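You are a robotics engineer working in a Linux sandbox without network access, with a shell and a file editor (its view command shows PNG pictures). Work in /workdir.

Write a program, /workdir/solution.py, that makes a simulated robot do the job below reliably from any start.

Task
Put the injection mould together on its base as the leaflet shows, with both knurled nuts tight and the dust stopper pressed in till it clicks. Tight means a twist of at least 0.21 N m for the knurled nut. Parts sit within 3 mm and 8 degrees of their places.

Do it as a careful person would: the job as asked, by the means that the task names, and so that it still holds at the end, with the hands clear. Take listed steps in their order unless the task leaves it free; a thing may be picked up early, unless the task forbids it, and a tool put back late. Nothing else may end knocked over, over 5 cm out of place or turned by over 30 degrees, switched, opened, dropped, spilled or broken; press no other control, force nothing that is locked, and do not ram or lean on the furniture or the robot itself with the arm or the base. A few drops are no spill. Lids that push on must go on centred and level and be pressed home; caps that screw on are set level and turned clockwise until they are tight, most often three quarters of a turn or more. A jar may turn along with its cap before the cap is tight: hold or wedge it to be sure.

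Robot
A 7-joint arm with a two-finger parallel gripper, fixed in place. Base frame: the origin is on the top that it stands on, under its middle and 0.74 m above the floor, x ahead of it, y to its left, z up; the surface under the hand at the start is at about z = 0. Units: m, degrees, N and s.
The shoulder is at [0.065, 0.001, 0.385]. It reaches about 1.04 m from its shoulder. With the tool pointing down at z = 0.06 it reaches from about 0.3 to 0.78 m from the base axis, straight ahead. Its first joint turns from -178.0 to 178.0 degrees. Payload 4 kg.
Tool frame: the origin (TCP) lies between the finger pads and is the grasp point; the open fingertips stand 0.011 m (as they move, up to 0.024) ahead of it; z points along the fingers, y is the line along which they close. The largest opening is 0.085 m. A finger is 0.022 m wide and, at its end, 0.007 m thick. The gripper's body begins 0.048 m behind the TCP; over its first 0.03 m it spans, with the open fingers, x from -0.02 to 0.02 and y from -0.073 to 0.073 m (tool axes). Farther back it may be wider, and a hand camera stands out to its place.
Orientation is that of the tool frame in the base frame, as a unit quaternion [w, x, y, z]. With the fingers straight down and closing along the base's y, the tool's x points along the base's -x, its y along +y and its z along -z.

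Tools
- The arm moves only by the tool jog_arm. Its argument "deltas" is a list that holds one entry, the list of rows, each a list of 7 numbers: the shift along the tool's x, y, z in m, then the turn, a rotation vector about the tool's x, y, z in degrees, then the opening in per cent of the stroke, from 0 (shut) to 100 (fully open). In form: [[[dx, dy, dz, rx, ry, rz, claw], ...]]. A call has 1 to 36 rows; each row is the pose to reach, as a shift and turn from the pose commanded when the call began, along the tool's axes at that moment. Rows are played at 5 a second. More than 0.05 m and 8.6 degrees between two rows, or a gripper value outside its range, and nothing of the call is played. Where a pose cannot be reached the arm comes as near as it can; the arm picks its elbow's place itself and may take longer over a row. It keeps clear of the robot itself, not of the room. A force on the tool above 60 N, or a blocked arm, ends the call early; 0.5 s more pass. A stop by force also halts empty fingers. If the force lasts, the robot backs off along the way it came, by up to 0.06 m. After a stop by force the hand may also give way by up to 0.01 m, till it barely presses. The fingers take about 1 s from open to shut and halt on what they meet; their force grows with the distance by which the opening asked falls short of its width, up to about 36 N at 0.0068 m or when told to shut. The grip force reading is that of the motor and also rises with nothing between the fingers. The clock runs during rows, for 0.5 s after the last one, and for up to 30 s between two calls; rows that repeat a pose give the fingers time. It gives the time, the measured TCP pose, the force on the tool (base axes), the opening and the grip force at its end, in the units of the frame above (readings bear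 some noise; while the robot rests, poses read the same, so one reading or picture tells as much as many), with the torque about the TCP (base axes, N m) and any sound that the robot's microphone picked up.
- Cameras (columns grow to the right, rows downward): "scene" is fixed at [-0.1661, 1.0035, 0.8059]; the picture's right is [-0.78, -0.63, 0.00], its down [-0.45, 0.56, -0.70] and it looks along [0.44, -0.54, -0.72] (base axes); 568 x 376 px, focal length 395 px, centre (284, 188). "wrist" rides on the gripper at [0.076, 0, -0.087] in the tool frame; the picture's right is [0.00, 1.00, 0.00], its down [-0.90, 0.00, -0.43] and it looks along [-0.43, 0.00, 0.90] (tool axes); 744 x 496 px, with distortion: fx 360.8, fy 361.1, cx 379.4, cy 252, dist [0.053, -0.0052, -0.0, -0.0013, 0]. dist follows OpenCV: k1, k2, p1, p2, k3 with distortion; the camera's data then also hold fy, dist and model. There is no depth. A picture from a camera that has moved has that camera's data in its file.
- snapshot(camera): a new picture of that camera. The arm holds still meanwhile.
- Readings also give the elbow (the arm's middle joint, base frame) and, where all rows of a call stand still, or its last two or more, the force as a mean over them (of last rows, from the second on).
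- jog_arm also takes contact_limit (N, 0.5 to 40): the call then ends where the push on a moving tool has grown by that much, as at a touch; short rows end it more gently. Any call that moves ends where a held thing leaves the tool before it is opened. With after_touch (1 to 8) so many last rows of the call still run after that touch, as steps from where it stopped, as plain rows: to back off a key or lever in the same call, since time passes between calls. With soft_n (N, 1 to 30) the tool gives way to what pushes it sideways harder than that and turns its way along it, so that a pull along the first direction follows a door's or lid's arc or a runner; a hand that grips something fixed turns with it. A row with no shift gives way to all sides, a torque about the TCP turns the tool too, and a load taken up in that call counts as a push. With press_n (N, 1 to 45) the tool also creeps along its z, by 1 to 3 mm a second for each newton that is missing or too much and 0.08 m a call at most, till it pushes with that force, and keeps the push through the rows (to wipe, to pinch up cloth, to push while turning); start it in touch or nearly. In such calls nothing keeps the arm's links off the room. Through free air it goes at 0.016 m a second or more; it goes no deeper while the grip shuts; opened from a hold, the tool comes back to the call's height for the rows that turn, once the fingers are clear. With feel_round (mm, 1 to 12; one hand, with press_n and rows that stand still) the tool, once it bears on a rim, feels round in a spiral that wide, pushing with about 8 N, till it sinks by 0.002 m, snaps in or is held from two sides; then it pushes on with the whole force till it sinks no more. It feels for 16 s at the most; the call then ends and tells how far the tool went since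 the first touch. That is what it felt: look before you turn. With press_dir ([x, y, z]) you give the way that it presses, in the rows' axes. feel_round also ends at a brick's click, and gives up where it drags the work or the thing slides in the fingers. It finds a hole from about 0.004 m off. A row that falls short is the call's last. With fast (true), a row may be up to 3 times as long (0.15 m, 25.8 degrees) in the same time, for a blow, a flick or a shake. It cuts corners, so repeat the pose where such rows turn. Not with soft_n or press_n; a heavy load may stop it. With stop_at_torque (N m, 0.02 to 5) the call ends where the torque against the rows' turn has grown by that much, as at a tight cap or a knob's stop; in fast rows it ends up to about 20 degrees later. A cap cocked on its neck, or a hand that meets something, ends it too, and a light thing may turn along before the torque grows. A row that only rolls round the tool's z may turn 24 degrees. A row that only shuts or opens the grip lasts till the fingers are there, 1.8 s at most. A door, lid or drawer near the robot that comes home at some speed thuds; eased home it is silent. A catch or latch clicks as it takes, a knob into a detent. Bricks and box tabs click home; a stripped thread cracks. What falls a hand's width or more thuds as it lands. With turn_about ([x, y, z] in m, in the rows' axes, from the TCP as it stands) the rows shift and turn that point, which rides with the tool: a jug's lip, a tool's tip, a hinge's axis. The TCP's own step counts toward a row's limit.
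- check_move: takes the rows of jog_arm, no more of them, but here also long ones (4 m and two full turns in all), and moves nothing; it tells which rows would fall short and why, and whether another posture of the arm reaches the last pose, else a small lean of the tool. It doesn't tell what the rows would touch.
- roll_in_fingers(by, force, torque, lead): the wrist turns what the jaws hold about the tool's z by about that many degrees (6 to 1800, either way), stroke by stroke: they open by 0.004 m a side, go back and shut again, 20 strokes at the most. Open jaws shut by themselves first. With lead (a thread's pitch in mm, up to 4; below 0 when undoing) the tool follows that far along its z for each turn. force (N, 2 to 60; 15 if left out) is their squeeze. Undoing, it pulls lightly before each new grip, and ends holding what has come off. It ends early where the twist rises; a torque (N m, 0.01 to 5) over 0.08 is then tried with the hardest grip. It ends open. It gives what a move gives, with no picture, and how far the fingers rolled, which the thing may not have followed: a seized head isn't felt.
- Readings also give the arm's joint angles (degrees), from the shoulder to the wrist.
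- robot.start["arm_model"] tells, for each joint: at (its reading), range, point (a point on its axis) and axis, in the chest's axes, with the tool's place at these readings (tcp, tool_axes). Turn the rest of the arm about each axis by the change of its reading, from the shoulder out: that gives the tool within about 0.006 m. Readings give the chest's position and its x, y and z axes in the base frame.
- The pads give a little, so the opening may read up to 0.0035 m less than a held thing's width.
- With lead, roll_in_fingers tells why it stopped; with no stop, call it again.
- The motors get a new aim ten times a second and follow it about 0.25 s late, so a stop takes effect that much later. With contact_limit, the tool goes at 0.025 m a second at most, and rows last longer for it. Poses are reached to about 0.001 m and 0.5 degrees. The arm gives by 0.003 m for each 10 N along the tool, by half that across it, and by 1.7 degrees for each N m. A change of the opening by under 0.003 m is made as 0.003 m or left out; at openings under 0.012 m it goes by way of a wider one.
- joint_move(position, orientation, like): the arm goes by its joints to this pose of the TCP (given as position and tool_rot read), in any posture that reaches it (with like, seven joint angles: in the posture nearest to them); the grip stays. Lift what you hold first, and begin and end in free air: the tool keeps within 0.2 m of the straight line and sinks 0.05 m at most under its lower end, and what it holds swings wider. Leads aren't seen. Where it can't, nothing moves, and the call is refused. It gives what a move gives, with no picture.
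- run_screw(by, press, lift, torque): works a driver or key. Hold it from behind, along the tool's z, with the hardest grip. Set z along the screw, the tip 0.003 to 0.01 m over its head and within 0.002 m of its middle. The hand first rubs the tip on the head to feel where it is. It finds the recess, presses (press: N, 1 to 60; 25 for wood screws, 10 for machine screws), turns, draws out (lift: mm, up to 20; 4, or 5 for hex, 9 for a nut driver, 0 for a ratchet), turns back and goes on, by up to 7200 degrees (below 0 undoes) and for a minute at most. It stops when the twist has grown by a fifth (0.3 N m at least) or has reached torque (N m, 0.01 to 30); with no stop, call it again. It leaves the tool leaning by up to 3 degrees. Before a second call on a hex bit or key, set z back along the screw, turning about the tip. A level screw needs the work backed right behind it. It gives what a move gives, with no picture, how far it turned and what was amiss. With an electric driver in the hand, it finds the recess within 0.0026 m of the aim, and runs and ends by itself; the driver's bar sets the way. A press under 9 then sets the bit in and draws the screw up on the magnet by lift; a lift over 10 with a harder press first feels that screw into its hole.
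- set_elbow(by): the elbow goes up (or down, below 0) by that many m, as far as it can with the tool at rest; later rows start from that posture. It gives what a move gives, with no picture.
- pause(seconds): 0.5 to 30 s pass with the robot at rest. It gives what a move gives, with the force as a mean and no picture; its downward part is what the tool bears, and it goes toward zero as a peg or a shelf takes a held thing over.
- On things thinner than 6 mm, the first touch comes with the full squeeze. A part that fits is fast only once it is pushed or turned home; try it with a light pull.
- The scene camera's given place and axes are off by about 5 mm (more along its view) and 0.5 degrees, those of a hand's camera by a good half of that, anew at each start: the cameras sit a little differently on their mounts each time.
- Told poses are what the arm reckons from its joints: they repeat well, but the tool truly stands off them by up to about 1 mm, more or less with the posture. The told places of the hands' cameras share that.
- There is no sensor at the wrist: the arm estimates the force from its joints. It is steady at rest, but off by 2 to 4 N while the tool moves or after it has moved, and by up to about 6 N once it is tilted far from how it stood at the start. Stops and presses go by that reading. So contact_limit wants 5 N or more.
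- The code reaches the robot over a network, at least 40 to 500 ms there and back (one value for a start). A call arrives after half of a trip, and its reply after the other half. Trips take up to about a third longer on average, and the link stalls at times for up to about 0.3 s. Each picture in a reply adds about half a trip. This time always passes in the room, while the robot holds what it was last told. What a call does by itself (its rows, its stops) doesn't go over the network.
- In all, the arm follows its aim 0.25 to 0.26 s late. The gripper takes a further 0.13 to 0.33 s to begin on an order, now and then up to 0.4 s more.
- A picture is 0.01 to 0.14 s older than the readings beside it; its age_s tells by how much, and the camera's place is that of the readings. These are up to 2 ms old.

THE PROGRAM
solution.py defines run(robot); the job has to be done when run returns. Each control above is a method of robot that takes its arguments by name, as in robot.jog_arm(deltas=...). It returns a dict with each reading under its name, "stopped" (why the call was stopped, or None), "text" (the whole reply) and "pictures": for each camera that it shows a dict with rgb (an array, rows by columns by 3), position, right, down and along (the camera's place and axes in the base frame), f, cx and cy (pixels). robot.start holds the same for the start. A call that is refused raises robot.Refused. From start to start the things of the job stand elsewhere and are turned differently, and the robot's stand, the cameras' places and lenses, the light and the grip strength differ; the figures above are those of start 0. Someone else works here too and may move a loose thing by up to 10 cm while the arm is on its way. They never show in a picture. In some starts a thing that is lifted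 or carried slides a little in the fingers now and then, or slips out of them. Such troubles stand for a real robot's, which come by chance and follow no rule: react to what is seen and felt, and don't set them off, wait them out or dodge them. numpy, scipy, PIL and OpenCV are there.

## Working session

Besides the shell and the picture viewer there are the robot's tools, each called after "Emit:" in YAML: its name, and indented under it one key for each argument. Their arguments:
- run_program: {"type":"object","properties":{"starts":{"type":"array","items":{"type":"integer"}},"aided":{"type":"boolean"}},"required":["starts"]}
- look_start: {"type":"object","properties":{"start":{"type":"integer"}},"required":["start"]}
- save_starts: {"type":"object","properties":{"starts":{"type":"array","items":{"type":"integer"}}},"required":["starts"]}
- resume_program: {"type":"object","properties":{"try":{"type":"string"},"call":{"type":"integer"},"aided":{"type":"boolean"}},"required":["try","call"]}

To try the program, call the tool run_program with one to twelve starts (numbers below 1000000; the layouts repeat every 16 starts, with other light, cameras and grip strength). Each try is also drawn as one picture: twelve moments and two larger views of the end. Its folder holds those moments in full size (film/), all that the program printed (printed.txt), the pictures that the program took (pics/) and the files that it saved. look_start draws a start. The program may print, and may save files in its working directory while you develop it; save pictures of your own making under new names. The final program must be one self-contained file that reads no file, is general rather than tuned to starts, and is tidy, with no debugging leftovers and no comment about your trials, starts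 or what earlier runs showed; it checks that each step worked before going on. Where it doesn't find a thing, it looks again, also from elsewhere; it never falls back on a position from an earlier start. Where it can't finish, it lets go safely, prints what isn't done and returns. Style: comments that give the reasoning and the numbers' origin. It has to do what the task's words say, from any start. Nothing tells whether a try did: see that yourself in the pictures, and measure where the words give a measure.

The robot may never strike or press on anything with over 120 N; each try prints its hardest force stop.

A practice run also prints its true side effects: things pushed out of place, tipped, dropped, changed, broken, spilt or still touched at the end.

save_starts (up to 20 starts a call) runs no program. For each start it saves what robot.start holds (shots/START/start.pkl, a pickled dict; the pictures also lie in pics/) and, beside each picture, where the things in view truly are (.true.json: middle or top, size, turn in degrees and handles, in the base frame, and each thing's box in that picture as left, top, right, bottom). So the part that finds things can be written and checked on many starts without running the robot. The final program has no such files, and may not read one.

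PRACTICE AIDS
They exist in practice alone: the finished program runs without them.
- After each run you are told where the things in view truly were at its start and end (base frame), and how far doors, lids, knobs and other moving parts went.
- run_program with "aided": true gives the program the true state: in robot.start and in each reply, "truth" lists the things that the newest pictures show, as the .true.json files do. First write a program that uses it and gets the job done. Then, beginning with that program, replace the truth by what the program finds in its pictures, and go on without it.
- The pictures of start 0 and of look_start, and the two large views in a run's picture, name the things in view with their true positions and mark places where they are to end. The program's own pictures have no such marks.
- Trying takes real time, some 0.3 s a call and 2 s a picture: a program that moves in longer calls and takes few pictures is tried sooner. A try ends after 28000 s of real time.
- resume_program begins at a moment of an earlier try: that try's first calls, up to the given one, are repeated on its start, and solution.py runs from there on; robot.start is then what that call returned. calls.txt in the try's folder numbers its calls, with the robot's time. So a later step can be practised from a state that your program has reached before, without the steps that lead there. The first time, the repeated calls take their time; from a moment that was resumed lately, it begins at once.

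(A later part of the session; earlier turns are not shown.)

```bash
cd /workdir && ls && wc -l src/*.py && cat dev/build.py && cat src/f_find.py
```

```text
data
dev
pics
runs
shots
solution.py
src
start0
   59 src/a_geom.py
  136 src/b_shape.py
   67 src/c_parts.py
   28 src/d_hand.py
  220 src/e_fit.py
  281 src/f_find.py
  181 src/g_arm.py
  201 src/h_plan.py
  228 src/i_bench.py
  505 src/j_job.py
 1906 total
import os,glob,sys,re,pickle
src=''.join(open(f).read() for f in sorted(glob.glob('/workdir/src/[a-z]_*.py')))
if sys.argv[1:]==['final']:
    src=''.join(l for l in src.splitlines(True) if not l.rstrip().endswith('# DEV'))
else:
    st=None
    if sys.argv[1:]:
        st=open(f'/workdir/runs/{sys.argv[1]}/state{int(sys.argv[2]):02d}.pkl','rb').read(); t=pickle.loads(st)[5]
        print('time',t); print(''.join(l for l in open(f'/workdir/runs/{sys.argv[1]}/calls.txt') if any(abs(float(x)-t)<1.0 for x in re.findall(r'\d+\.\d+',l)[:1]))[:900])
    src+='\n'+open('/workdir/dev/hooks.py').read()+f'\nSTATE={st!r}\n'
    if os.environ.get('EXP'): src+=open(os.environ['EXP']).read()
    src+='''
_run=run
def run(robot):
    try: _run(robot)
    except BaseException: log(_tb.format_exc()); print(_tb.format_exc()[-400:])
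'''
open('/workdir/solution.py','w').write(src)


# ---------------------------------------------------------------------------------------------
# Finding things: a patch of colour tells where to look, the edges tell what lies there and how.
# ---------------------------------------------------------------------------------------------
KINDS = {"blue": ["cavity"], "red": ["ejector", "stopper"], "yellow": ["insert", "ring", "spring"],
         "wood": ["rack"], "grey": ["base", "core", "retainer", "spacer", "nut", "bush", "pin"]}
COLOUR_OF = {kind: colour for colour, kinds in KINDS.items() for kind in kinds}
# How far a guess may be off, along and about x, y and z, in mm and degrees.
ON_TABLE, FALLEN = (8, 8, 0.3, 0.3, 0.3, 8), (5, 5, 0.5, 3, 3, 8)
IN_HOLE, ANYHOW = (0.6, 0.6, 2, 0.7, 0.7, 0.7), (3, 3, 3, 8, 8, 8)


def match(kind, rest, picture, patch):
    """Slides the outline of a thing over a patch, turned every way; returns the two best guesses."""
    shape = SHAPES[kind]
    rows, columns = np.nonzero(patch)
    centre = np.array([columns.mean(), rows.mean()])
    level = apply(rest, shape.solids[shape.solids[:, 3:6].prod(1).argmax(), :3])[2]
    spot = picture.on_level(centre, level)[0] * (1, 1, 0)
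    radius = shape.radius * picture.focal[0] / norm(spot - picture.eye)
    # Scaled down so that a turn of half a step moves the outline by less than two pixels.
    scale = min(1.0, 26 / radius)
    half = int(1.6 * radius * scale) + 3
    slide = int(scale * (max(np.ptp(rows), np.ptp(columns)) / 3 + 0.4 * radius)) + 2
    size = 2 * (half + slide) + 1
    windows = []
    for field, gain in zip((*picture.grain, patch.astype(np.float32)), (scale ** -0.5, scale ** -0.5, 0.4)):
        field = cv2.getRectSubPix(field, (round(size / scale),) * 2, tuple(centre))
        field = cv2.GaussianBlur(cv2.resize(field, (size, size), interpolation=cv2.INTER_AREA), (0, 0), 0.8)
        windows.append(np.lib.stride_tricks.sliding_window_view(gain * field, (2 * slide + 1,) * 2))
    upright = abs(rest[2, 2]) > 0.99
    sweep = 1 if kind in ROUND and upright else 360 if kind in (*ROUND, "rack") or not upright else 180
    guesses = []
    for yaw in range(0, sweep, 12 if radius < 20 else 6):
        pose = shift(*spot) @ turn(z=yaw) @ rest
        edges = shape.outline(apply(inv(pose), picture.eye))
        pixels = picture.project(apply(pose, edges[:, :3]))
        along = picture.project(apply(pose, edges[:, :3] + 0.1 * edges[:, 3:6])) - pixels
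        u, v = (along / (norm(along)[:, None] + 1e-9)).T
        inside = (pixels + pixels[::-1] + pixels.mean(0)) / 3
        score = 0
        for window, points, weight in zip(windows, (pixels, pixels, inside), (v * v - u * u, -2 * u * v, 1)):
            cells = np.clip(np.round((points - centre) * scale).astype(int) + half, 0, 2 * half)
            weight = (weight * edges[:, 6] / edges[:, 6].sum()).astype(np.float32)
            score = score + np.tensordot(weight, window[cells[:, 1], cells[:, 0]], 1)
        _, score, _, cell = cv2.minMaxLoc(score)
        guesses.append((score, yaw, centre + (np.array(cell) - slide) / scale))
    best = []
    for score, yaw, pixel in sorted(guesses, key=lambda guess: -guess[0]):
        if len(best) < 2 and all(abs(wrap(yaw - other[1], sweep)) > 20 for other in best):
            best.append((score, yaw, picture.on_level(pixel, level)[0] * (1, 1, 0)))
    return [(score, Thing(kind, shift(*place) @ turn(z=yaw) @ rest)) for score, yaw, place in best]


def find_leaflet(scene):
    """The leaflet is the largest patch of fine dark print on white in the scene camera's picture."""
    light = scene.rgb.mean(2)
    paper = cv2.morphologyEx(light, cv2.MORPH_CLOSE, np.ones((5, 5), np.uint8))
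    ink = (light < 0.8 * paper) & (paper > 0.8 * np.median(light)) & (norm(scene.hue) < 0.3)
    for patch in split(cv2.GaussianBlur(ink.astype(np.float32), (0, 0), 6) > 0.1, 2000):
        for _, leaflet in match("leaflet", RESTS["leaflet"][0], scene, patch):
            if fit([leaflet], [scene], (30, 30, 0.3, 0.3, 0.3, 8), reaches=(8, 6, 4, 3, 2, 2))[0] > 0.45:
                return leaflet
    return None


def split(mask, least):
    """The connected patches of at least so many pixels, largest first."""
    _, labels, sizes, _ = cv2.connectedComponentsWithStats(mask.astype(np.uint8), connectivity=4)
    sizes = sizes[1:, cv2.CC_STAT_AREA]
    return [labels == k + 1 for k in np.argsort(-sizes) if sizes[k] >= least]


def unexplained(picture, things):
    """The mask of the open table top, and for each colour what no known thing accounts for."""
    table = np.zeros(picture.rgb.shape[:2], np.uint8)
    pieces = split(picture.coloured("table"), table.size / 50)
    if pieces:
        cv2.fillConvexPoly(table, cv2.convexHull(cv2.findNonZero(np.any(pieces, 0).astype(np.uint8))), 1)
    table = table > 0
    hand = picture.shadow(picture.hand, picture.tool, 5) | picture.shadow(SHAPES["stand"], np.eye(4), 2)
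    masks = {colour: picture.coloured(colour) & ~hand for colour in KINDS}
    for thing in things:
        if thing.kind in ("leaflet", "prop"):
            table &= ~picture.shadow(thing.shape, thing.pose, 5)
        elif thing.kind in COLOUR_OF:
            free = ~picture.shadow(thing.shape, thing.pose, 2)
            # Holes look grey, and the rim of a coloured part looks like wood.
            for colour in ("grey", "wood", COLOUR_OF[thing.kind]):
                masks[colour] &= free
    return table | hand, {colour: cv2.morphologyEx((mask & table).astype(np.uint8), cv2.MORPH_OPEN, np.ones((3, 3))) > 0
                          for colour, mask in masks.items()}


def view_of(thing, picture, things):
    """The share of the thing's outline that the picture can show."""
    points = apply(thing.pose, thing.shape.points[::3])
    return picture.sees(points, near_line_of_sight(thing, things, picture.eye)).mean()


def has_colour(thing, picture, things):
    """The share of the thing's colour in what the picture shows of its upper side."""
    shape, random = thing.shape, np.random.default_rng(0)
    points = random.uniform(shape.low, shape.high, (400, 3))
    points = apply(thing.pose, points[shape.distance(points) < -0.8])
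    points[:, 2] = 0.25 * points[:, 2] + 0.75 * points[:, 2].max()
    points = points[picture.sees(points, near_line_of_sight(thing, things, picture.eye))]
    columns, rows = np.round(picture.project(points)).astype(int).T
    return picture.coloured(COLOUR_OF[thing.kind])[rows, columns].sum() / (len(points) + 1)


def judge(thing, pictures, things, play, reaches=(3, 2, 1.5)):
    """Fits a thing to the nearest pictures that show its place, and gives it a merit from 0 to 1:
    the share of its edges that are found, if it has the right colour."""
    share = 0.3 if thing.kind == "pin" or thing.lowest > 5 else 0.6
    witnesses = [picture for picture in pictures if view_of(thing, picture, things) > share]
    witnesses = sorted(witnesses, key=lambda picture: norm(picture.eye - thing.middle))[:4]
    thing.merit = fit([thing], witnesses, play, things, reaches)[0] if witnesses else 0.0
    if witnesses and thing.kind != "pin":  # a polished pin has the colour of what is round it
        thing.merit *= min(1, 2 * np.mean([has_colour(thing, picture, things) for picture in witnesses]))
    return thing.merit


def settle(thing, pictures, things):
    """A long thing still fits fairly well when it is slid along itself or has one side astray,
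    so a middling fit is begun anew from all round, for as long as that makes it better."""
    if thing.kind in LONG and thing.merit < 0.7 and thing.lean < 5 and thing.lowest < 2:
        length, others = thing.shape.high[0], [other for other in things if other is not thing]
        ways = (0, 180) if thing.kind == "rack" else (0,)
        starts = [shift(x) @ turn(z=way) for x in np.arange(-length, length, 8) for way in ways]
        starts += [shift(y=y) @ turn(z=yaw) for y in (-8, -4, 0, 4, 8) for yaw in (-3, 0, 3)]
        rivals = [Thing(thing.kind, thing.pose @ start) for start in starts]
        best = max(rivals, key=lambda rival: judge(rival, pictures, others, ON_TABLE, (5, 3, 2, 1.5)))
        log('   settle', desc(thing), '->', desc(best))  # DEV
        if best.merit > thing.merit + 0.03:
            thing.pose, thing.merit = best.pose, best.merit
            settle(thing, pictures, things)


def on_table(thing, picture, things):
    """Whether the table lies all round a thing: a piece of the table's edge looks like a pin."""
    ring = apply(shift(*thing.middle[:2]), circle(2 * thing.shape.radius + 10, 0)[:, :3])
    ring = ring[picture.sees(ring, things)]
    columns, rows = np.round(picture.project(ring)).astype(int).T
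    return picture.coloured("table")[rows, columns].sum() >= 0.7 * len(ring)


def identify(patch, colour, picture, pictures, things):
    """The best guess of each kind at what a patch shows, judged by all pictures of its place."""
    rows, columns = np.nonzero(patch)
    spot = picture.on_level((columns.mean(), rows.mean()))[0] * (1, 1, 0)
    found = []
    for fallen in (False, True):
        guesses = []
        for kind in KINDS[colour]:
            for rest in RESTS[kind][1:] * lacking(kind, things) if fallen else RESTS[kind][:1]:
                # Only the top of a metal part may show its colour, and patches may run together.
                if 0.12 < patch.sum() / (picture.shadow(SHAPES[kind], shift(*spot) @ rest).sum() + 1) < 2.5:
                    guesses += match(kind, rest, picture, patch)
        for _, thing in sorted(guesses, key=lambda guess: -guess[0])[:5]:
            if view_of(thing, picture, things) > 0.5:
                play = FALLEN if fallen else ON_TABLE
                fit([thing], [picture], play, things, (4, 3, 2))
                judge(thing, pictures, things, play)
                explains = (picture.shadow(thing.shape, thing.pose, 2) & patch).sum() / patch.sum()
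                thing.merit *= min(1, 1.3 * explains) * (0.9 if fallen else 1)
                if fallen and not on_table(thing, picture, things):
                    continue
                DBG(thing, explains)  # DEV
                found.append(thing)
    best = {thing.kind: thing for thing in sorted(found, key=lambda thing: thing.merit)}
    return sorted(best.values(), key=lambda thing: -thing.merit)


def scan(picture, pictures, things, least, colours=tuple(KINDS)):
    """Adds what is new in the picture to the list of things, if its merit is at least so high."""

    def believed(thing):
        # A piece of a large part can look like a fallen small one, so those are believed last.
        if thing.merit < least or (thing.lean > 5 and least > 0.45):
            return False
        # A small part may lie in a hole of a part of another colour.
        rivals = [other for other in things if COLOUR_OF.get(other.kind, colour) == colour]
        return (lacking(thing.kind, things) or (thing.merit > 0.6 and thing.lean < 5)) and gap(thing, rivals) > -4

    table, masks = unexplained(picture, things)
    for colour in colours:
        mask = masks[colour]
        while patches := split(mask, 20):
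            patch = patches[0]
            key = cv2.boundingRect(patch.astype(np.uint8))
            around = (cv2.dilate(patch.astype(np.uint8), np.ones((7, 7))) > 0) & ~patch
            # A sliver of the floor, the wall or the leaflet has the table on one side only.
            if key not in picture.guesses and table[around].mean() > 0.72:
                picture.guesses[key] = identify(patch, colour, picture, pictures, things)
            thing = next(filter(believed, picture.guesses.get(key, ())), None)
            if thing:
                settle(thing, pictures, things)
                things.append(thing)
            mask &= ~(picture.shadow(thing.shape, thing.pose, 2) if thing else patch)


def attitudes(kind):
    """Turns of a part about its middle, so close that neighbours differ by about 5 mm at its rim."""
    shape = SHAPES[kind]
    step = max(np.degrees(5 / shape.radius), 8)
    for tip in np.arange(0, 50 if kind in PLATES else 91 if kind in (*EITHER_WAY_UP, "ring") else 181, step):
        yaws = np.linspace(0, 360, int(360 * np.sin(np.radians(tip)) / step) + 1, endpoint=False)
        for yaw, spin in itertools.product(yaws, [0] if kind in ROUND else np.arange(0, 180, step)):
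            yield turn(z=yaw) @ turn(y=tip) @ turn(z=spin) @ shift(*-shape.middle)


def skyline(things, places):
    """How high the things rise over these places on the table, found by halving."""
    heights = np.zeros(len(places))
    for step in 64 / 2 ** np.arange(8):
        probes = places + (heights + step)[:, None] * UP
        heights += step * np.any([thing.shape.hides(apply(inv(thing.pose), probes), apply(inv(thing.pose), 1e6 * UP), -1)
                                  for thing in things], 0)
    return heights


def novelty(kind, picture, things):
    """The picture's grain and the part's colour, each less what the known things account for."""
    known = picture.shadow(picture.hand, picture.tool, 3).astype(np.uint8)
    colour = picture.coloured(COLOUR_OF[kind]) & (known == 0) & (kind != "pin")
    for thing in things:
        points = apply(thing.pose, thing.shape.outline(apply(inv(thing.pose), picture.eye))[:, :3])
        for pixel in picture.project(points[picture.sees(points, near_line_of_sight(thing, things, picture.eye))]):
            cv2.circle(known, np.round(pixel).astype(int), 3, 1, -1)
        if thing.kind == "leaflet":
            known |= picture.shadow(thing.shape, thing.pose)
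        if COLOUR_OF.get(thing.kind) == COLOUR_OF[kind]:
            colour &= ~picture.shadow(thing.shape, thing.pose, 1)
    fields = np.dstack([*(grain * (known == 0) for grain in picture.grain), colour]).astype(np.float32)
    return cv2.GaussianBlur(fields, (0, 0), max(1.3, SHAPES[kind].radius / 30))


def hunt(kind, spot, pictures, things):
    """Looks for a part that has fallen on or against other things: it is laid on them in every
    attitude and at every place round the spot. Returns the guesses that fit and do not float."""
    shape, random = SHAPES[kind], np.random.default_rng(0)
    cell, span = max(3, shape.radius / 14), 145
    count = int((span + shape.radius) / cell) + 1
    grid = np.mgrid[-count:count + 1, -count:count + 1].reshape(2, -1).T
    places = np.c_[spot[:2] + cell * grid, np.zeros(len(grid))]
    heights, inner = skyline(things, places), np.flatnonzero(cell * norm(grid) < span)
    fields = [novelty(kind, picture, things) for picture in pictures]

    def score(attitude, middles, samples):
        total = 0
        for picture, field in zip(pictures, fields):
            edges = shape.outline(apply(inv(attitude), picture.eye - middles.mean(0)))
            size = edges[:, 6].sum() ** 0.3  # a longer outline that fits is better evidence
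            edges = edges[random.choice(len(edges), samples, p=edges[:, 6] / edges[:, 6].sum())]
            points = apply(attitude, edges[:, :3])
            pixels = picture.project(middles[:, None] + points)
            along = np.diff(picture.project(middles.mean(0) + [points, points + 0.1 * edges[:, 3:6] @ attitude[:3, :3].T]), axis=0)[0]
            u, v = (along / (norm(along)[:, None] + 1e-9)).T
            grain = picture.sample(pixels, field)
            colour = picture.sample(0.6 * pixels + 0.4 * pixels.mean(1, keepdims=True), field)[..., 2]
            total = total + size * (grain[..., 0] * (v * v - u * u) - grain[..., 1] * 2 * u * v + 0.3 * colour).mean(1)
        return total

    guesses = []
    for attitude in attitudes(kind):
        points = apply(attitude, shape.points[::3])
        under = np.round(points[:, :2] / cell).astype(int) @ (2 * count + 1, 1)
        middles = places[inner] + (heights[inner[:, None] + under] - points[:, 2]).max(1)[:, None] * UP
        middles = middles[np.argsort(-score(attitude, middles, 10))[:60]]
        # It may have sunk into a pocket or a hole, which the skyline does not show.
        middles = np.vstack([middles - sunk * UP for sunk in (0, 3, 6, 9)])
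        scores = score(attitude, middles, 60)
        guesses.append((scores.max(), Thing(kind, shift(*middles[scores.argmax()]) @ attitude)))
    guesses = [thing for _, thing in sorted(guesses, key=lambda guess: -guess[0])[:60]]
    levels = np.array([apply(rest, shape.middle)[2] for rest in RESTS[kind]])
    supports = [thing for thing in things if thing.kind != "leaflet"]  # too steep, and its lines look like pins
    return [thing for thing in guesses
            if judge(thing, pictures, things, ANYHOW, (6, 4, 3, 2, 1.5)) > (0.42 if kind == "pin" else 0.48)
            and thing.lowest > -3 and (gap(thing, supports) < 2.5 or abs(levels - thing.middle[2]).min() < 2.5)]
```

```bash
cd /workdir && cat src/i_bench.py
```

```text
# ---------------------------------------------------------------------------------------------
# What is known about the table.
# ---------------------------------------------------------------------------------------------
class Trouble(Exception):
    """A move did not work out; the step can be tried again."""


# The leaflet's steps: each part with its seat in the base's frame.
STEPS = ([("spacer", (x, 0, 20)) for x in POSTS] + [("ejector", (0, 0, 20))]
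         + [("pin", (x, y, 26)) for x, y in PINS] + [("retainer", (0, 0, 32))]
         + [("spring", (x, 0, 42)) for x in GUIDES] + [("core", (0, 0, 72))]
         + [("insert", (x, 0, 82)) for x in POCKETS] + [("cavity", (0, 0, 92))]
         + [("nut", (x, 0, 110)) for x in POSTS]
         + [("bush", (0, 0, 92)), ("ring", (0, 0, 110)), ("stopper", (0, 0, 119))])


class Bench:
    def __init__(self):
        self.things = [Thing("stand", np.eye(4))]
        self.mould = []      # the base and the parts that are home on it
        self.pictures = []   # those of the survey; they tell where the table top is
        self.last_seen = {}  # for each kind, where one went missing
        self.missed = []     # where the fingers have found nothing to take

    def seat(self, step):
        return Thing(step[0], self.mould[0].pose @ shift(*step[1]))

    def steps_left(self):
        return [step for step in STEPS if not any(
            part.kind == step[0] and np.allclose(part.pose, self.seat(step).pose) for part in self.mould)]

    def known(self, kind):
        return [thing for thing in self.things if thing.kind == kind]

    def loose(self, kind):
        return [thing for thing in self.known(kind) if thing not in self.mould]

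    def but(self, *left_out):
        return [thing for thing in self.things if thing not in left_out]

    def forget(self, thing):
        self.things.remove(thing)
        self.last_seen[thing.kind] = thing.middle

    def set_leaflet(self, scene):
        if leaflet := find_leaflet(scene):
            self.things = self.but(*self.known("leaflet"), *self.known("prop"))
            self.things += [leaflet, Thing("prop", leaflet.pose @ inv(RESTS["leaflet"][0]))]

    def take_stock(self, scene, pictures):
        """Finds everything in the survey. The large coloured things come first, since seeing
        them from several places tells how the cameras truly sit."""
        self.pictures, mount = pictures, pictures[0].mount
        mount.learn_table(pictures)
        fixed = list(self.things)
        for picture in pictures:
            scan(picture, [picture], self.things, 0.46, ("blue", "red", "wood"))
            picture.guesses.clear()
        marks = [thing for thing in self.things if thing.kind in ("cavity", "ejector", "rack")]
        self.things = fixed + marks
        if marks:
            fit(marks, pictures, ON_TABLE, fixed, (8, 6, 4, 3, 2, 1.5), mount=mount)
            self.make_sure(marks, pictures)
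            fit(marks, [scene], [0.01] * 6, fixed, (6, 5, 4, 3, 2, 1.5), mount=scene.mount)
            self.set_leaflet(scene)
        self.take_in(pictures, (0.62, 0.5, 0.42, 0.3))

    def make_sure(self, things, pictures):
        """Fits long things to all the pictures of them at once."""
        for thing in things:
            if judge(thing, pictures, self.things, ON_TABLE):
                settle(thing, pictures, self.things)

    def take_in(self, pictures, merits, seat=None):
        """Adds what the pictures show of new things, the clearest first."""
        for least in merits:
            for picture in pictures:
                scan(picture, pictures, self.things, least)
            if least == merits[0]:
                self.try_holes(pictures, seat)

    def try_holes(self, pictures, seat):
        """Looks for missing parts where they stand off the table: the pins in their rack, which
        may lie either way round, and the part that is due on its way down to its seat."""
        guesses = [Thing("pin", rack.pose @ shift(side * x, 0, 10))
                   for rack in self.known("rack") for side in (1, -1) for x in RACK_HOLES]
        if seat:
            guesses += [Thing(seat.kind, shift(z=lift) @ seat.pose) for lift in np.arange(0, 125 - seat.pose[2, 3], 3)]
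        guesses = [thing for thing in guesses
                   if lacking(thing.kind, self.things) and judge(thing, pictures, self.things, IN_HOLE) > 0.42]
        for thing in sorted(guesses, key=lambda thing: -thing.merit):
            if lacking(thing.kind, self.things) and gap(thing, self.known(thing.kind)) > 0:
                self.things.append(thing)
                log('   hole', desc(thing))  # DEV

    def find_strays(self, kind, spot, pictures):
        """Looks for parts that are not flat on the table. These vie with weak finds that are."""
        weak = [thing for thing in self.loose(kind) if thing.merit < 0.55 and thing.lean > 5]
        if weak or lacking(kind, self.things):
            self.things = self.but(*weak)
            guesses = weak + hunt(kind, spot, pictures, self.things)
            worth = {thing: thing.merit + 0.05 * (thing in weak)
                     - 0.08 * sum(norm(thing.middle - place) < 8 for place in self.missed) for thing in guesses}
            for thing in sorted(guesses, key=worth.get, reverse=True):
                if lacking(kind, self.things) and worth[thing] > 0.33 and all(
                        norm(thing.middle - other.middle) > 15 and gap(thing, [other]) > -2 for other in self.known(kind)):
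                    self.things.append(thing)
                    log('   stray', desc(thing), thing in weak)  # DEV

    def check_pins(self, pictures):
        """Till the retainer holds them, the pins can be knocked over."""
        if all(part.kind != "retainer" for part in self.mould):
            for pin in [part for part in self.mould if part.kind == "pin"]:
                close = [picture for picture in pictures
                         if norm(picture.eye - pin.middle) < 330 and view_of(pin, picture, self.things) > 0.5]
                if close and judge(ghost := Thing("pin", pin.pose), close, self.but(pin), IN_HOLE) < 0.3:
                    log('   toppled', desc(ghost))  # DEV
                    self.mould.remove(pin)
                    self.forget(pin)
                elif close: log('   refit standing', desc(ghost))  # DEV

    def calibrate(self, base, close):
        """Close views from all sides fix the base, and the camera's seat on the hand; false if they
        do not bear the base out."""
        self.make_sure([base], close)
        marks = [thing for thing in self.things if thing.kind in ("base", "ring", *PLATES) and all(
            view_of(thing, picture, self.things) < 0.6 or has_colour(thing, picture, self.things) > 0.5
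            for picture in close)]
        quality = fit(marks, close + self.pictures, (3, 3, 0.3, 0.03, 0.03, 3), self.things, (4, 3, 2, 2, 1.5), mount=close[0].mount)
        log('calibrated', np.round(quality, 2))  # DEV
        self.pictures += close
        merit = judge(Thing("base", base.pose), close, self.but(base), ON_TABLE); log('base merit', merit)  # DEV
        return judge(Thing("base", base.pose), close, self.but(base), ON_TABLE) > 0.42

    def refit(self, thing, picture):
        """Fits a loose thing anew; false if the picture shows that it is no longer there."""
        if view_of(thing, picture, self.things) < (0.35 if thing.kind == "pin" else 0.65):
            return True
        if thing.lean > 5 or thing.lowest > 2:
            play = (1.5, 1.5, 0.2, 0.5, 0.5, 0.5) if thing.kind == "pin" and thing.lean < 5 else (3, 3, 0.7, 3, 3, 6)
        else:
            play = (3, 3, 0.2, 0.2, 0.2, 3)
        before = thing.middle  # DEV
        judge(thing, [picture], self.things, play, (6, 4, 3, 2, 1.5))
        if 0.27 < thing.merit < 0.55:
            settle(thing, [picture], self.things)
        if thing.kind == "pin" and thing.lean > 80:  # its head is told from its tip only from near
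            other = Thing("pin", shift(*thing.middle) @ turn(z=180) @ shift(*-thing.middle) @ thing.pose)
            if judge(other, [picture], self.but(thing), play, (6, 4, 3, 2, 1.5)) > thing.merit + 0.03:
                thing.pose, thing.merit = other.pose, other.merit
            log('   ends', round(thing.merit, 2), round(other.merit, 2))  # DEV
        if thing.lean > 5 and thing.lowest < 1:
            thing.pose = shift(z=-thing.lowest) @ thing.pose
        log('   refit', desc(thing), 'moved', thing.middle - before)  # DEV
        return thing.merit > (0.35 if thing.kind == "pin" and thing.lean < 5 else 0.27)

    def update(self, pictures, held=None, merits=(0.4,), seat=None):
        """Brings what is known up to date with new pictures: things may have been moved."""
        self.check_pins(pictures)
        for picture in pictures:
            for thing in self.but(*self.mould, held):
                off = picture.eye - thing.middle
                # A grazing view from afar places a thing badly.
                if thing.kind in COLOUR_OF and norm(off[:2]) < 2 * off[2] + 100 and not self.refit(thing, picture):
                    log('   gone', desc(thing))  # DEV
                    self.forget(thing)
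        self.take_in(pictures, merits, seat)

    def mould_shift(self, picture):
        """How the mould seems moved in this picture. The error of the arm and of the camera's
        place is the same for the held part, so it drops out between the two."""
        whole = joined(self.mould)
        before = whole.pose
        quality = fit([whole], [picture], (0.7, 0.7, 0.3, 0.1, 0.1, 0.3), self.but(*self.mould), (3, 2, 1.5, 1.5))[0]
        log('   mould', round(quality, 2), (inv(before) @ whole.pose)[:3, 3], turn_of(inv(before) @ whole.pose))  # DEV
        return whole.pose @ inv(before)

    def is_table(self, points):
        return any(picture.shows_table(np.reshape(points, (-1, 3))) for picture in self.pictures)

    def free_spots(self, part):
        """Bare places on the table, within easy reach, nearest to the part first."""
        room = part.shape.radius + 40
        ring = circle(2 * room - 40, 0)[::3, :3]
        spots = []
        for reach, bearing in itertools.product(range(360, 660, 30), range(-100, 101, 5)):
            spot = apply(turn(z=bearing), (reach, 0, 0)) + SHOULDER * (1, 1, 0)
            if (all(other.shape.distance(apply(inv(other.pose), [spot + 10 * UP]))[0] > room for other in self.but(part))
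                    and self.is_table(spot + ring)):
                spots.append(spot)
        return sorted(spots, key=lambda spot: norm(spot - part.middle))

    def stages(self, part, seat):
        """Sets of poses on the table from which the part is easier to take to its seat, if given."""
        spots = self.free_spots(part)[:3]
        for spot in spots:
            goals = [shift(*spot) @ turn(z=yaw) for yaw in ([0] if part.kind in ROUND else range(0, 180, 30))]
            yield [goal for goal in goals if not seat or plan_seating(Thing(part.kind, goal), seat, self.but(part))]
        # What is upside down or hemmed in is first laid on its side, so that it can be stood up there.
        for spot, rest in itertools.product(spots, RESTS[part.kind]):
            if part.lean > 15 and abs(rest[2, 2]) < 0.1:
                goals = [shift(*spot) @ turn(z=yaw) @ rest for yaw in range(0, 360, 30)]
                upright = [shift(*spot) @ turn(z=yaw) for yaw in ([0] if part.kind in ROUND else range(0, 180, 30))]
                yield [goal for goal in goals if not seat or plan_move(Thing(part.kind, goal), upright, self.but(part))]

    def plan(self, seat, hand):
        """The part to take next, and how: straight to the seat if that can be done, else to a
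        better place on the table; failing that, a neighbour that is in the way goes first."""
        parts = sorted(self.loose(seat.kind), key=lambda part: (part.merit < 0.45, norm(part.middle - hand)))
        # A part that has fallen onto the mould must be off it before another goes on.
        parts = [part for part in parts if gap(part, self.mould) < 3 and part.middle[2] > 25] or parts
        for part in parts:
            if plan := plan_seating(part, seat, self.things):
                return part, plan
        neighbours = [thing for thing in self.but(*self.mould, *parts) if thing.kind in PINCHES
                      and seat.kind not in PLATES and thing.lowest < 2 and gap(thing, parts, 50) < 50]
        for part in parts + sorted(neighbours, key=lambda thing: gap(thing, parts, 50)):
            for goals in filter(None, self.stages(part, part in parts and seat)):
                # Fingers that come askew do for a part that is only shifted, not turned over.
                shifted = abs(part.lean - angle(goals[0][:3, 2], UP)) < 30
                turns = part.kind in ("spacer", "insert") or part.lean > 15
                plans = {skew: plan_move(part, goals, self.things, skew=skew)
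                         for skew in ((0, 15, 30, 45) if shifted and turns else (0,))}
                if skews := [skew for skew in plans if plans[skew]]:
                    return part, plans[min(skews, key=lambda skew: plans[skew].cost + (skew / 10) ** 1.5 + 3 * bool(skew))]
        return parts[0], None
```

```bash
cd /workdir && cat src/j_job.py | head -260
```

```text
# ---------------------------------------------------------------------------------------------
# The job.
# ---------------------------------------------------------------------------------------------
HOME = 2.7  # a part is home within so much of its seat; the task allows 3
# A nut slips 3 mm over its stud and meets the thread 7 mm above its seat; the stopper meets its
# catch 2 mm above its own. Up to these heights they are in, but still loose.
ENTERED = {"nut": 8.7, "stopper": 3.2}


def sits_on(seat, part, reach):
    off = part.middle - seat.middle
    return norm(off[:2]) < 2.5 and abs(off[2]) < reach and abs(wrap(part.lean, 180)) < 5


class Job:
    def __init__(self, robot):
        self.robot, self.arm, self.bench = robot, Arm(robot), Bench()
        self.held, self.grip = None, None  # the part in the fingers, and its pose in the tool's frame
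        self.span = 0.0                    # the opening at which it is held
        self.fast = set()                  # the steps whose nut is tight or whose stopper has clicked
        self.spreads = itertools.cycle((1.0, 1.25, 1.6))  # each new survey looks from other places

    # ----- moving about -----

    @property
    def droop(self):
        """How much lower the held part may hang unseen: its end dips so far as it swivels by 25 degrees."""
        return 0.42 * self.held.shape.high[0]

    def room(self, pose):
        """The free space round the hand and what it holds, with the tool at this pose. A strip
        40 mm high over the table is kept free for what has not been seen."""
        movers = [hand_at(pose, self.arm.width)]
        if self.held:
            movers += [Thing(self.held.kind, shift(z=-dip) @ pose @ self.grip) for dip in (0, self.droop)]
        return min(min(gap(mover, self.bench.but(self.held), 15), mover.lowest - 40) for mover in movers)

    def cross(self, goal):
        """Up as far as is needed to clear everything, across, and down to the goal."""
        arm = self.arm
        arm.raise_elbow()
        step = inv(arm.aim) @ goal
        if norm(step[:3, 3]) < 12 and norm(turn_of(step)) < 10 and not arm.tangled:
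            poses = straight(arm.aim, goal)
        else:
            for height in np.arange(min(arm.aim[2, 3], goal[2, 3]), 480, 15):
                up, over = (shift(z=max(height - pose[2, 3], 0)) @ pose for pose in (arm.aim, goal))
                across = sweep(arm.stance_near(up), stance(over))
                if all(self.room(pose) > 12 for pose in [up, *across]):
                    break
            poses = (straight(arm.aim, up) * int(height > arm.aim[2, 3]) + across
                     + straight(over, goal) * int(height > goal[2, 3]))
        poses = SLIP(self, poses)  # DEV
        arrived = arm.play(poses)
        self.check_hold()
        arm.raise_elbow()
        return arrived

    def travel(self, goal):
        if self.cross(goal) and not self.arm.tangled:
            return
        log('   untangle', self.arm.reply["joint angles"], self.arm.reply["stopped"], stance(goal))  # DEV
        self.cross(leaning(300, np.clip(stance(self.arm.aim)[1], -70, 70), 350, 35))
        if self.arm.tangled:
            self.arm.untangle()
            log('   joint move', self.arm.reply["joint angles"])  # DEV
            self.check_hold()
        if not self.cross(goal):
            raise Trouble("the arm did not get there")

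    def move(self, pose, step=ROW_MM, **options):
        arrived = self.arm.go(pose, step, **options)
        self.check_hold()
        return arrived

    def carry(self, pose, step=ROW_MM, **options):
        """Moves the held part straight to a pose."""
        return self.move(pose @ inv(self.grip), step, **options)

    def rise(self, by):
        if self.arm.pose[2, 3] < 280:
            self.move(shift(z=by) @ self.arm.pose, 10)

    def check_hold(self):
        if not self.held:
            return
        self.held.pose = self.arm.pose @ self.grip
        if self.arm.reply["stopped"]:
            self.arm.set_fingers(0)
        if self.arm.width < self.span - 3:
            part, self.held = self.held, None
            self.bench.forget(part)
            raise Trouble(f"the {part.kind} slipped from the fingers")

    # ----- looking -----

    def look_from(self, view):
        self.travel(view)
        return self.arm.look()

    def survey(self):
        """Two arcs of views over the part of the table that the scene camera faces."""
        scene = Picture(self.robot.start["pictures"]["scene"])
        x, y, _ = scene.on_level(scene.centre)[0] - SHOULDER
        bearing, spread = np.degrees(np.arctan2(y, x)), next(self.spreads)
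        way = -1 if stance(self.arm.aim)[1] > bearing else 1
        return [leaning(reach, np.clip(bearing + way * spread * off, -100, 100), height, lean)
                for reach, height, lean, offs in ((280, 310, 10, (-70, -35, 0, 35, 70)),
                                                  (385, 340, 35, (56, 28, 0, -28, -56))) for off in offs]

    def views_of(self, spot):
        """Tool poses that look at a spot from three sides."""
        bearing = np.degrees(np.arctan2(spot[1], spot[0] - SHOULDER[0]))
        for twist in (0, 110, -110):
            for swing in (0, -15, 15, -30, 30, -45):
                view = shift(*spot) @ turn(z=bearing) @ turn(y=swing) @ turn(z=twist) @ DOWN @ shift(z=-190)
                if reachable(view) and self.room(view) > 12:
                    yield view
                    break

    def take_stock(self):
        """Finds the base and the parts, and then looks at the base from near."""
        self.bench = bench = Bench()
        scene = Picture(self.robot.start["pictures"]["scene"])
        bench.set_leaflet(scene)
        bench.take_stock(scene, [self.look_from(view) for view in self.survey()])
        log_things(bench.things)  # DEV
        for base in bench.known("base"):
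            views = [base.pose @ turn(z=yaw) @ shift(-20, 0, 190) @ DOWN for yaw in (0, 90, 180, 270)]
            views = sorted(filter(reachable, views), key=lambda view: stance(view)[TWIST])
            if len(views) < 3:
                views += self.views_of(base.middle)
            if bench.calibrate(base, [self.look_from(view) for view in views]):
                bench.mould = [base]
                return
        raise Trouble("the mould's base is not in sight")

    def search(self, seat):
        """Looks for a part where it went missing, on the rack and the mould, and then all over."""
        bench, kind, pictures = self.bench, seat.kind, []
        self.arm.set_fingers(STROKE)
        spots = [bench.last_seen.pop(kind)] if kind in bench.last_seen else []
        places = [rack.middle for rack in bench.known("rack") if kind == "pin"] + [seat.middle] * bool(spots)
        for spot in spots + [place for place in places if all(norm((place - spot)[:2]) > 50 for spot in spots)]:
            if lacking(kind, bench.things):
                pictures = [self.look_from(view) for view in self.views_of(spot * (1, 1, 0.4))]
                SEARCHED(self, seat, spot)  # DEV
                bench.update(pictures, None, (0.5, 0.4, 0.33), seat)
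                bench.find_strays(kind, spot, pictures)
        if lacking(kind, bench.things):
            pictures += [self.look_from(view) for view in self.survey()]
            bench.take_in(pictures, (0.5, 0.4, 0.3), seat)
        log('   searched', [desc(thing) for thing in bench.loose(kind)])  # DEV
        if not bench.loose(kind):
            raise Trouble(f"there is no {kind} in sight")

    def fit_held(self, picture):
        """Finds the part in the fingers. Between the flat pads it can only slide and swivel."""
        tool, others = self.arm.pose, self.bench.but(self.held)

        def fitted(grip, play):
            part = Thing(self.held.kind, tool @ grip)
            quality = fit([part], [picture], play, others, axes=tool[:3, :3])[0]
            # Any pose would fit in which the fingers hide nearly all of it.
            return quality * min(1, 1.3 * view_of(part, picture, others) / in_view), inv(tool) @ part.pose

        before, tip = self.grip, fingertip(self.span)
        in_view = min(view_of(Thing(self.held.kind, tool @ before), picture, others), 0.5) + 0.01
        quality, self.grip = fitted(before, (1.5, 0.5, 0.4, 0.3, 1.5, 0.5))
        if quality < 0.65:  # it may have slid too far for the fit to follow
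            log('   held poor', round(quality, 2))  # DEV
            pinch, best = shift(z=tip - 5), quality + 0.03
            for x, z, swivel in itertools.product(range(-15, 16, 3), range(-3, 22, 3), range(-30, 31, 10)):
                found, grip = fitted(shift(x, 0, z) @ pinch @ turn(y=swivel) @ inv(pinch) @ before, (3, 0.5, 3, 0.3, 5, 0.5))
                slide, points = inv(pinch) @ grip @ inv(before) @ pinch, apply(grip, self.held.shape.points)
                # Stray edges fit some pose or other, so a long slide needs better evidence.
                score = found - 0.01 * norm(slide[:3, 3]) - 0.003 * norm(turn_of(slide))
                if found > 0.55 and score > best and ((abs(points[:, 0]) < 11) & (points[:, 2] < tip - 2)).any():
                    best, quality, self.grip = score, found, grip
        self.held.pose, self.held.merit = tool @ self.grip, quality
        log('   held', round(quality, 2), self.grip[:3, 3], 'moved', self.grip[:3, 3] - before[:3, 3], turn_of(self.grip @ inv(before)))  # DEV
        show(picture, [self.held], self.bench.things)  # DEV

    # ----- taking a part -----

    def approach(self, seat):
        """Goes over the next part, and plans anew till a close look has changed nothing."""
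        self.arm.set_fingers(STROKE)
        part = place = None
        for _ in range(6):
            if not self.bench.loose(seat.kind):
                break
            seen = part
            part, plan = self.bench.plan(seat, self.arm.pose[:3, 3])
            hover = plan.pick @ plan.tool @ shift(z=-HOVER) if plan else next(self.views_of(part.middle), None)
            log(' plan', desc(part), plan and (stance(plan.pick @ plan.tool), plan.width, plan.opening))  # DEV
            if hover is None or (part is seen and norm(part.middle - place) < 4):
                return part, plan
            picture, place = self.look_from(hover), part.middle
            self.bench.update([picture])
            show(picture, [part], self.bench.things)  # DEV
        raise Trouble(f"the {seat.kind} is not where it seemed to be")

    def nudge(self, part, seat):
        """Pushes a part to where the fingers can get round it."""
        poses = plan_nudge(part, seat, self.bench.things, self.bench.is_table)
        if not poses:
            self.bench.missed.append(part.middle)
            self.bench.forget(part)
            raise Trouble(f"there is no way to take hold of the {part.kind}")
        start, end = poses
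        picture = self.look_from(start @ shift(z=-HOVER))
        there = self.bench.refit(part, picture)
        self.bench.forget(part)
        self.arm.set_fingers(0)
        if there and self.move(start, 4, contact_limit=10):
            left = np.inf  # a plate goes by jerks; it is pushed on for as long as it gives way
            while norm((end - self.arm.pose)[:3, 3]) < left - 3:
                left = norm((end - self.arm.pose)[:3, 3])
                if self.move(end, 4, contact_limit=18):
                    break
            self.move(shift(*(start - end)[:3, 3] / 10) @ self.arm.pose)
        log('   nudged', self.arm.pose[:3, 3] - end[:3, 3])  # DEV
        self.move(self.arm.pose @ shift(z=-HOVER), 10)

    def pick(self, part, plan):
        arm = self.arm
        target = plan.pick @ plan.tool
        hover = target @ shift(z=-HOVER)

        def back_off(reason):
            arm.set_fingers(plan.opening)
            arm.go(hover)
            self.bench.forget(part)
            raise Trouble(reason)

        self.travel(hover)
        arm.set_fingers(plan.opening)
        if not (arm.go(target @ shift(z=-6), 5, contact_limit=10) and arm.go(target, 2, contact_limit=10)):
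            if norm((arm.pose - target)[:3, 3]) > 2.5 or hand_at(arm.pose, arm.width).lowest > 3.5:
                back_off(f"something is in the way to the {part.kind}")
            arm.go(shift(z=0.7) @ arm.pose)  # it was only the table
        # A last look: it may have been moved meanwhile.
        picture, before = arm.look(), part.pose
        if not self.bench.refit(part, picture):
            back_off(f"the {part.kind} is no longer there")
        log('   last look', round(view_of(part, picture, self.bench.things), 2), 0, round(part.merit, 2))  # DEV
        arm.set_fingers(0)
        log('   grasp', round(arm.width, 1), 'tilt', round(angle(target[:3, 2], -UP)))  # DEV
        if not plan.width - 4.5 < arm.width < max(plan.width + 2.5, plan.opening - 10):
            self.bench.missed.append(part.middle)
            back_off(f"the fingers missed the {part.kind}")
        self.held, self.span, self.grip = part, arm.width, inv(arm.pose) @ part.pose
        if arm.width < plan.width + 1.5:  # the fingers have centred the part and turned it square with them
            slide = inv(arm.pose) @ part.pose @ inv(before) @ plan.pick @ plan.tool
            self.grip = shift(slide[0, 3], 0, slide[2, 3]) @ inv(plan.tool)
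        self.move(shift(z=20) @ arm.aim, 5)
        self.move(shift(z=30) @ arm.aim)
```

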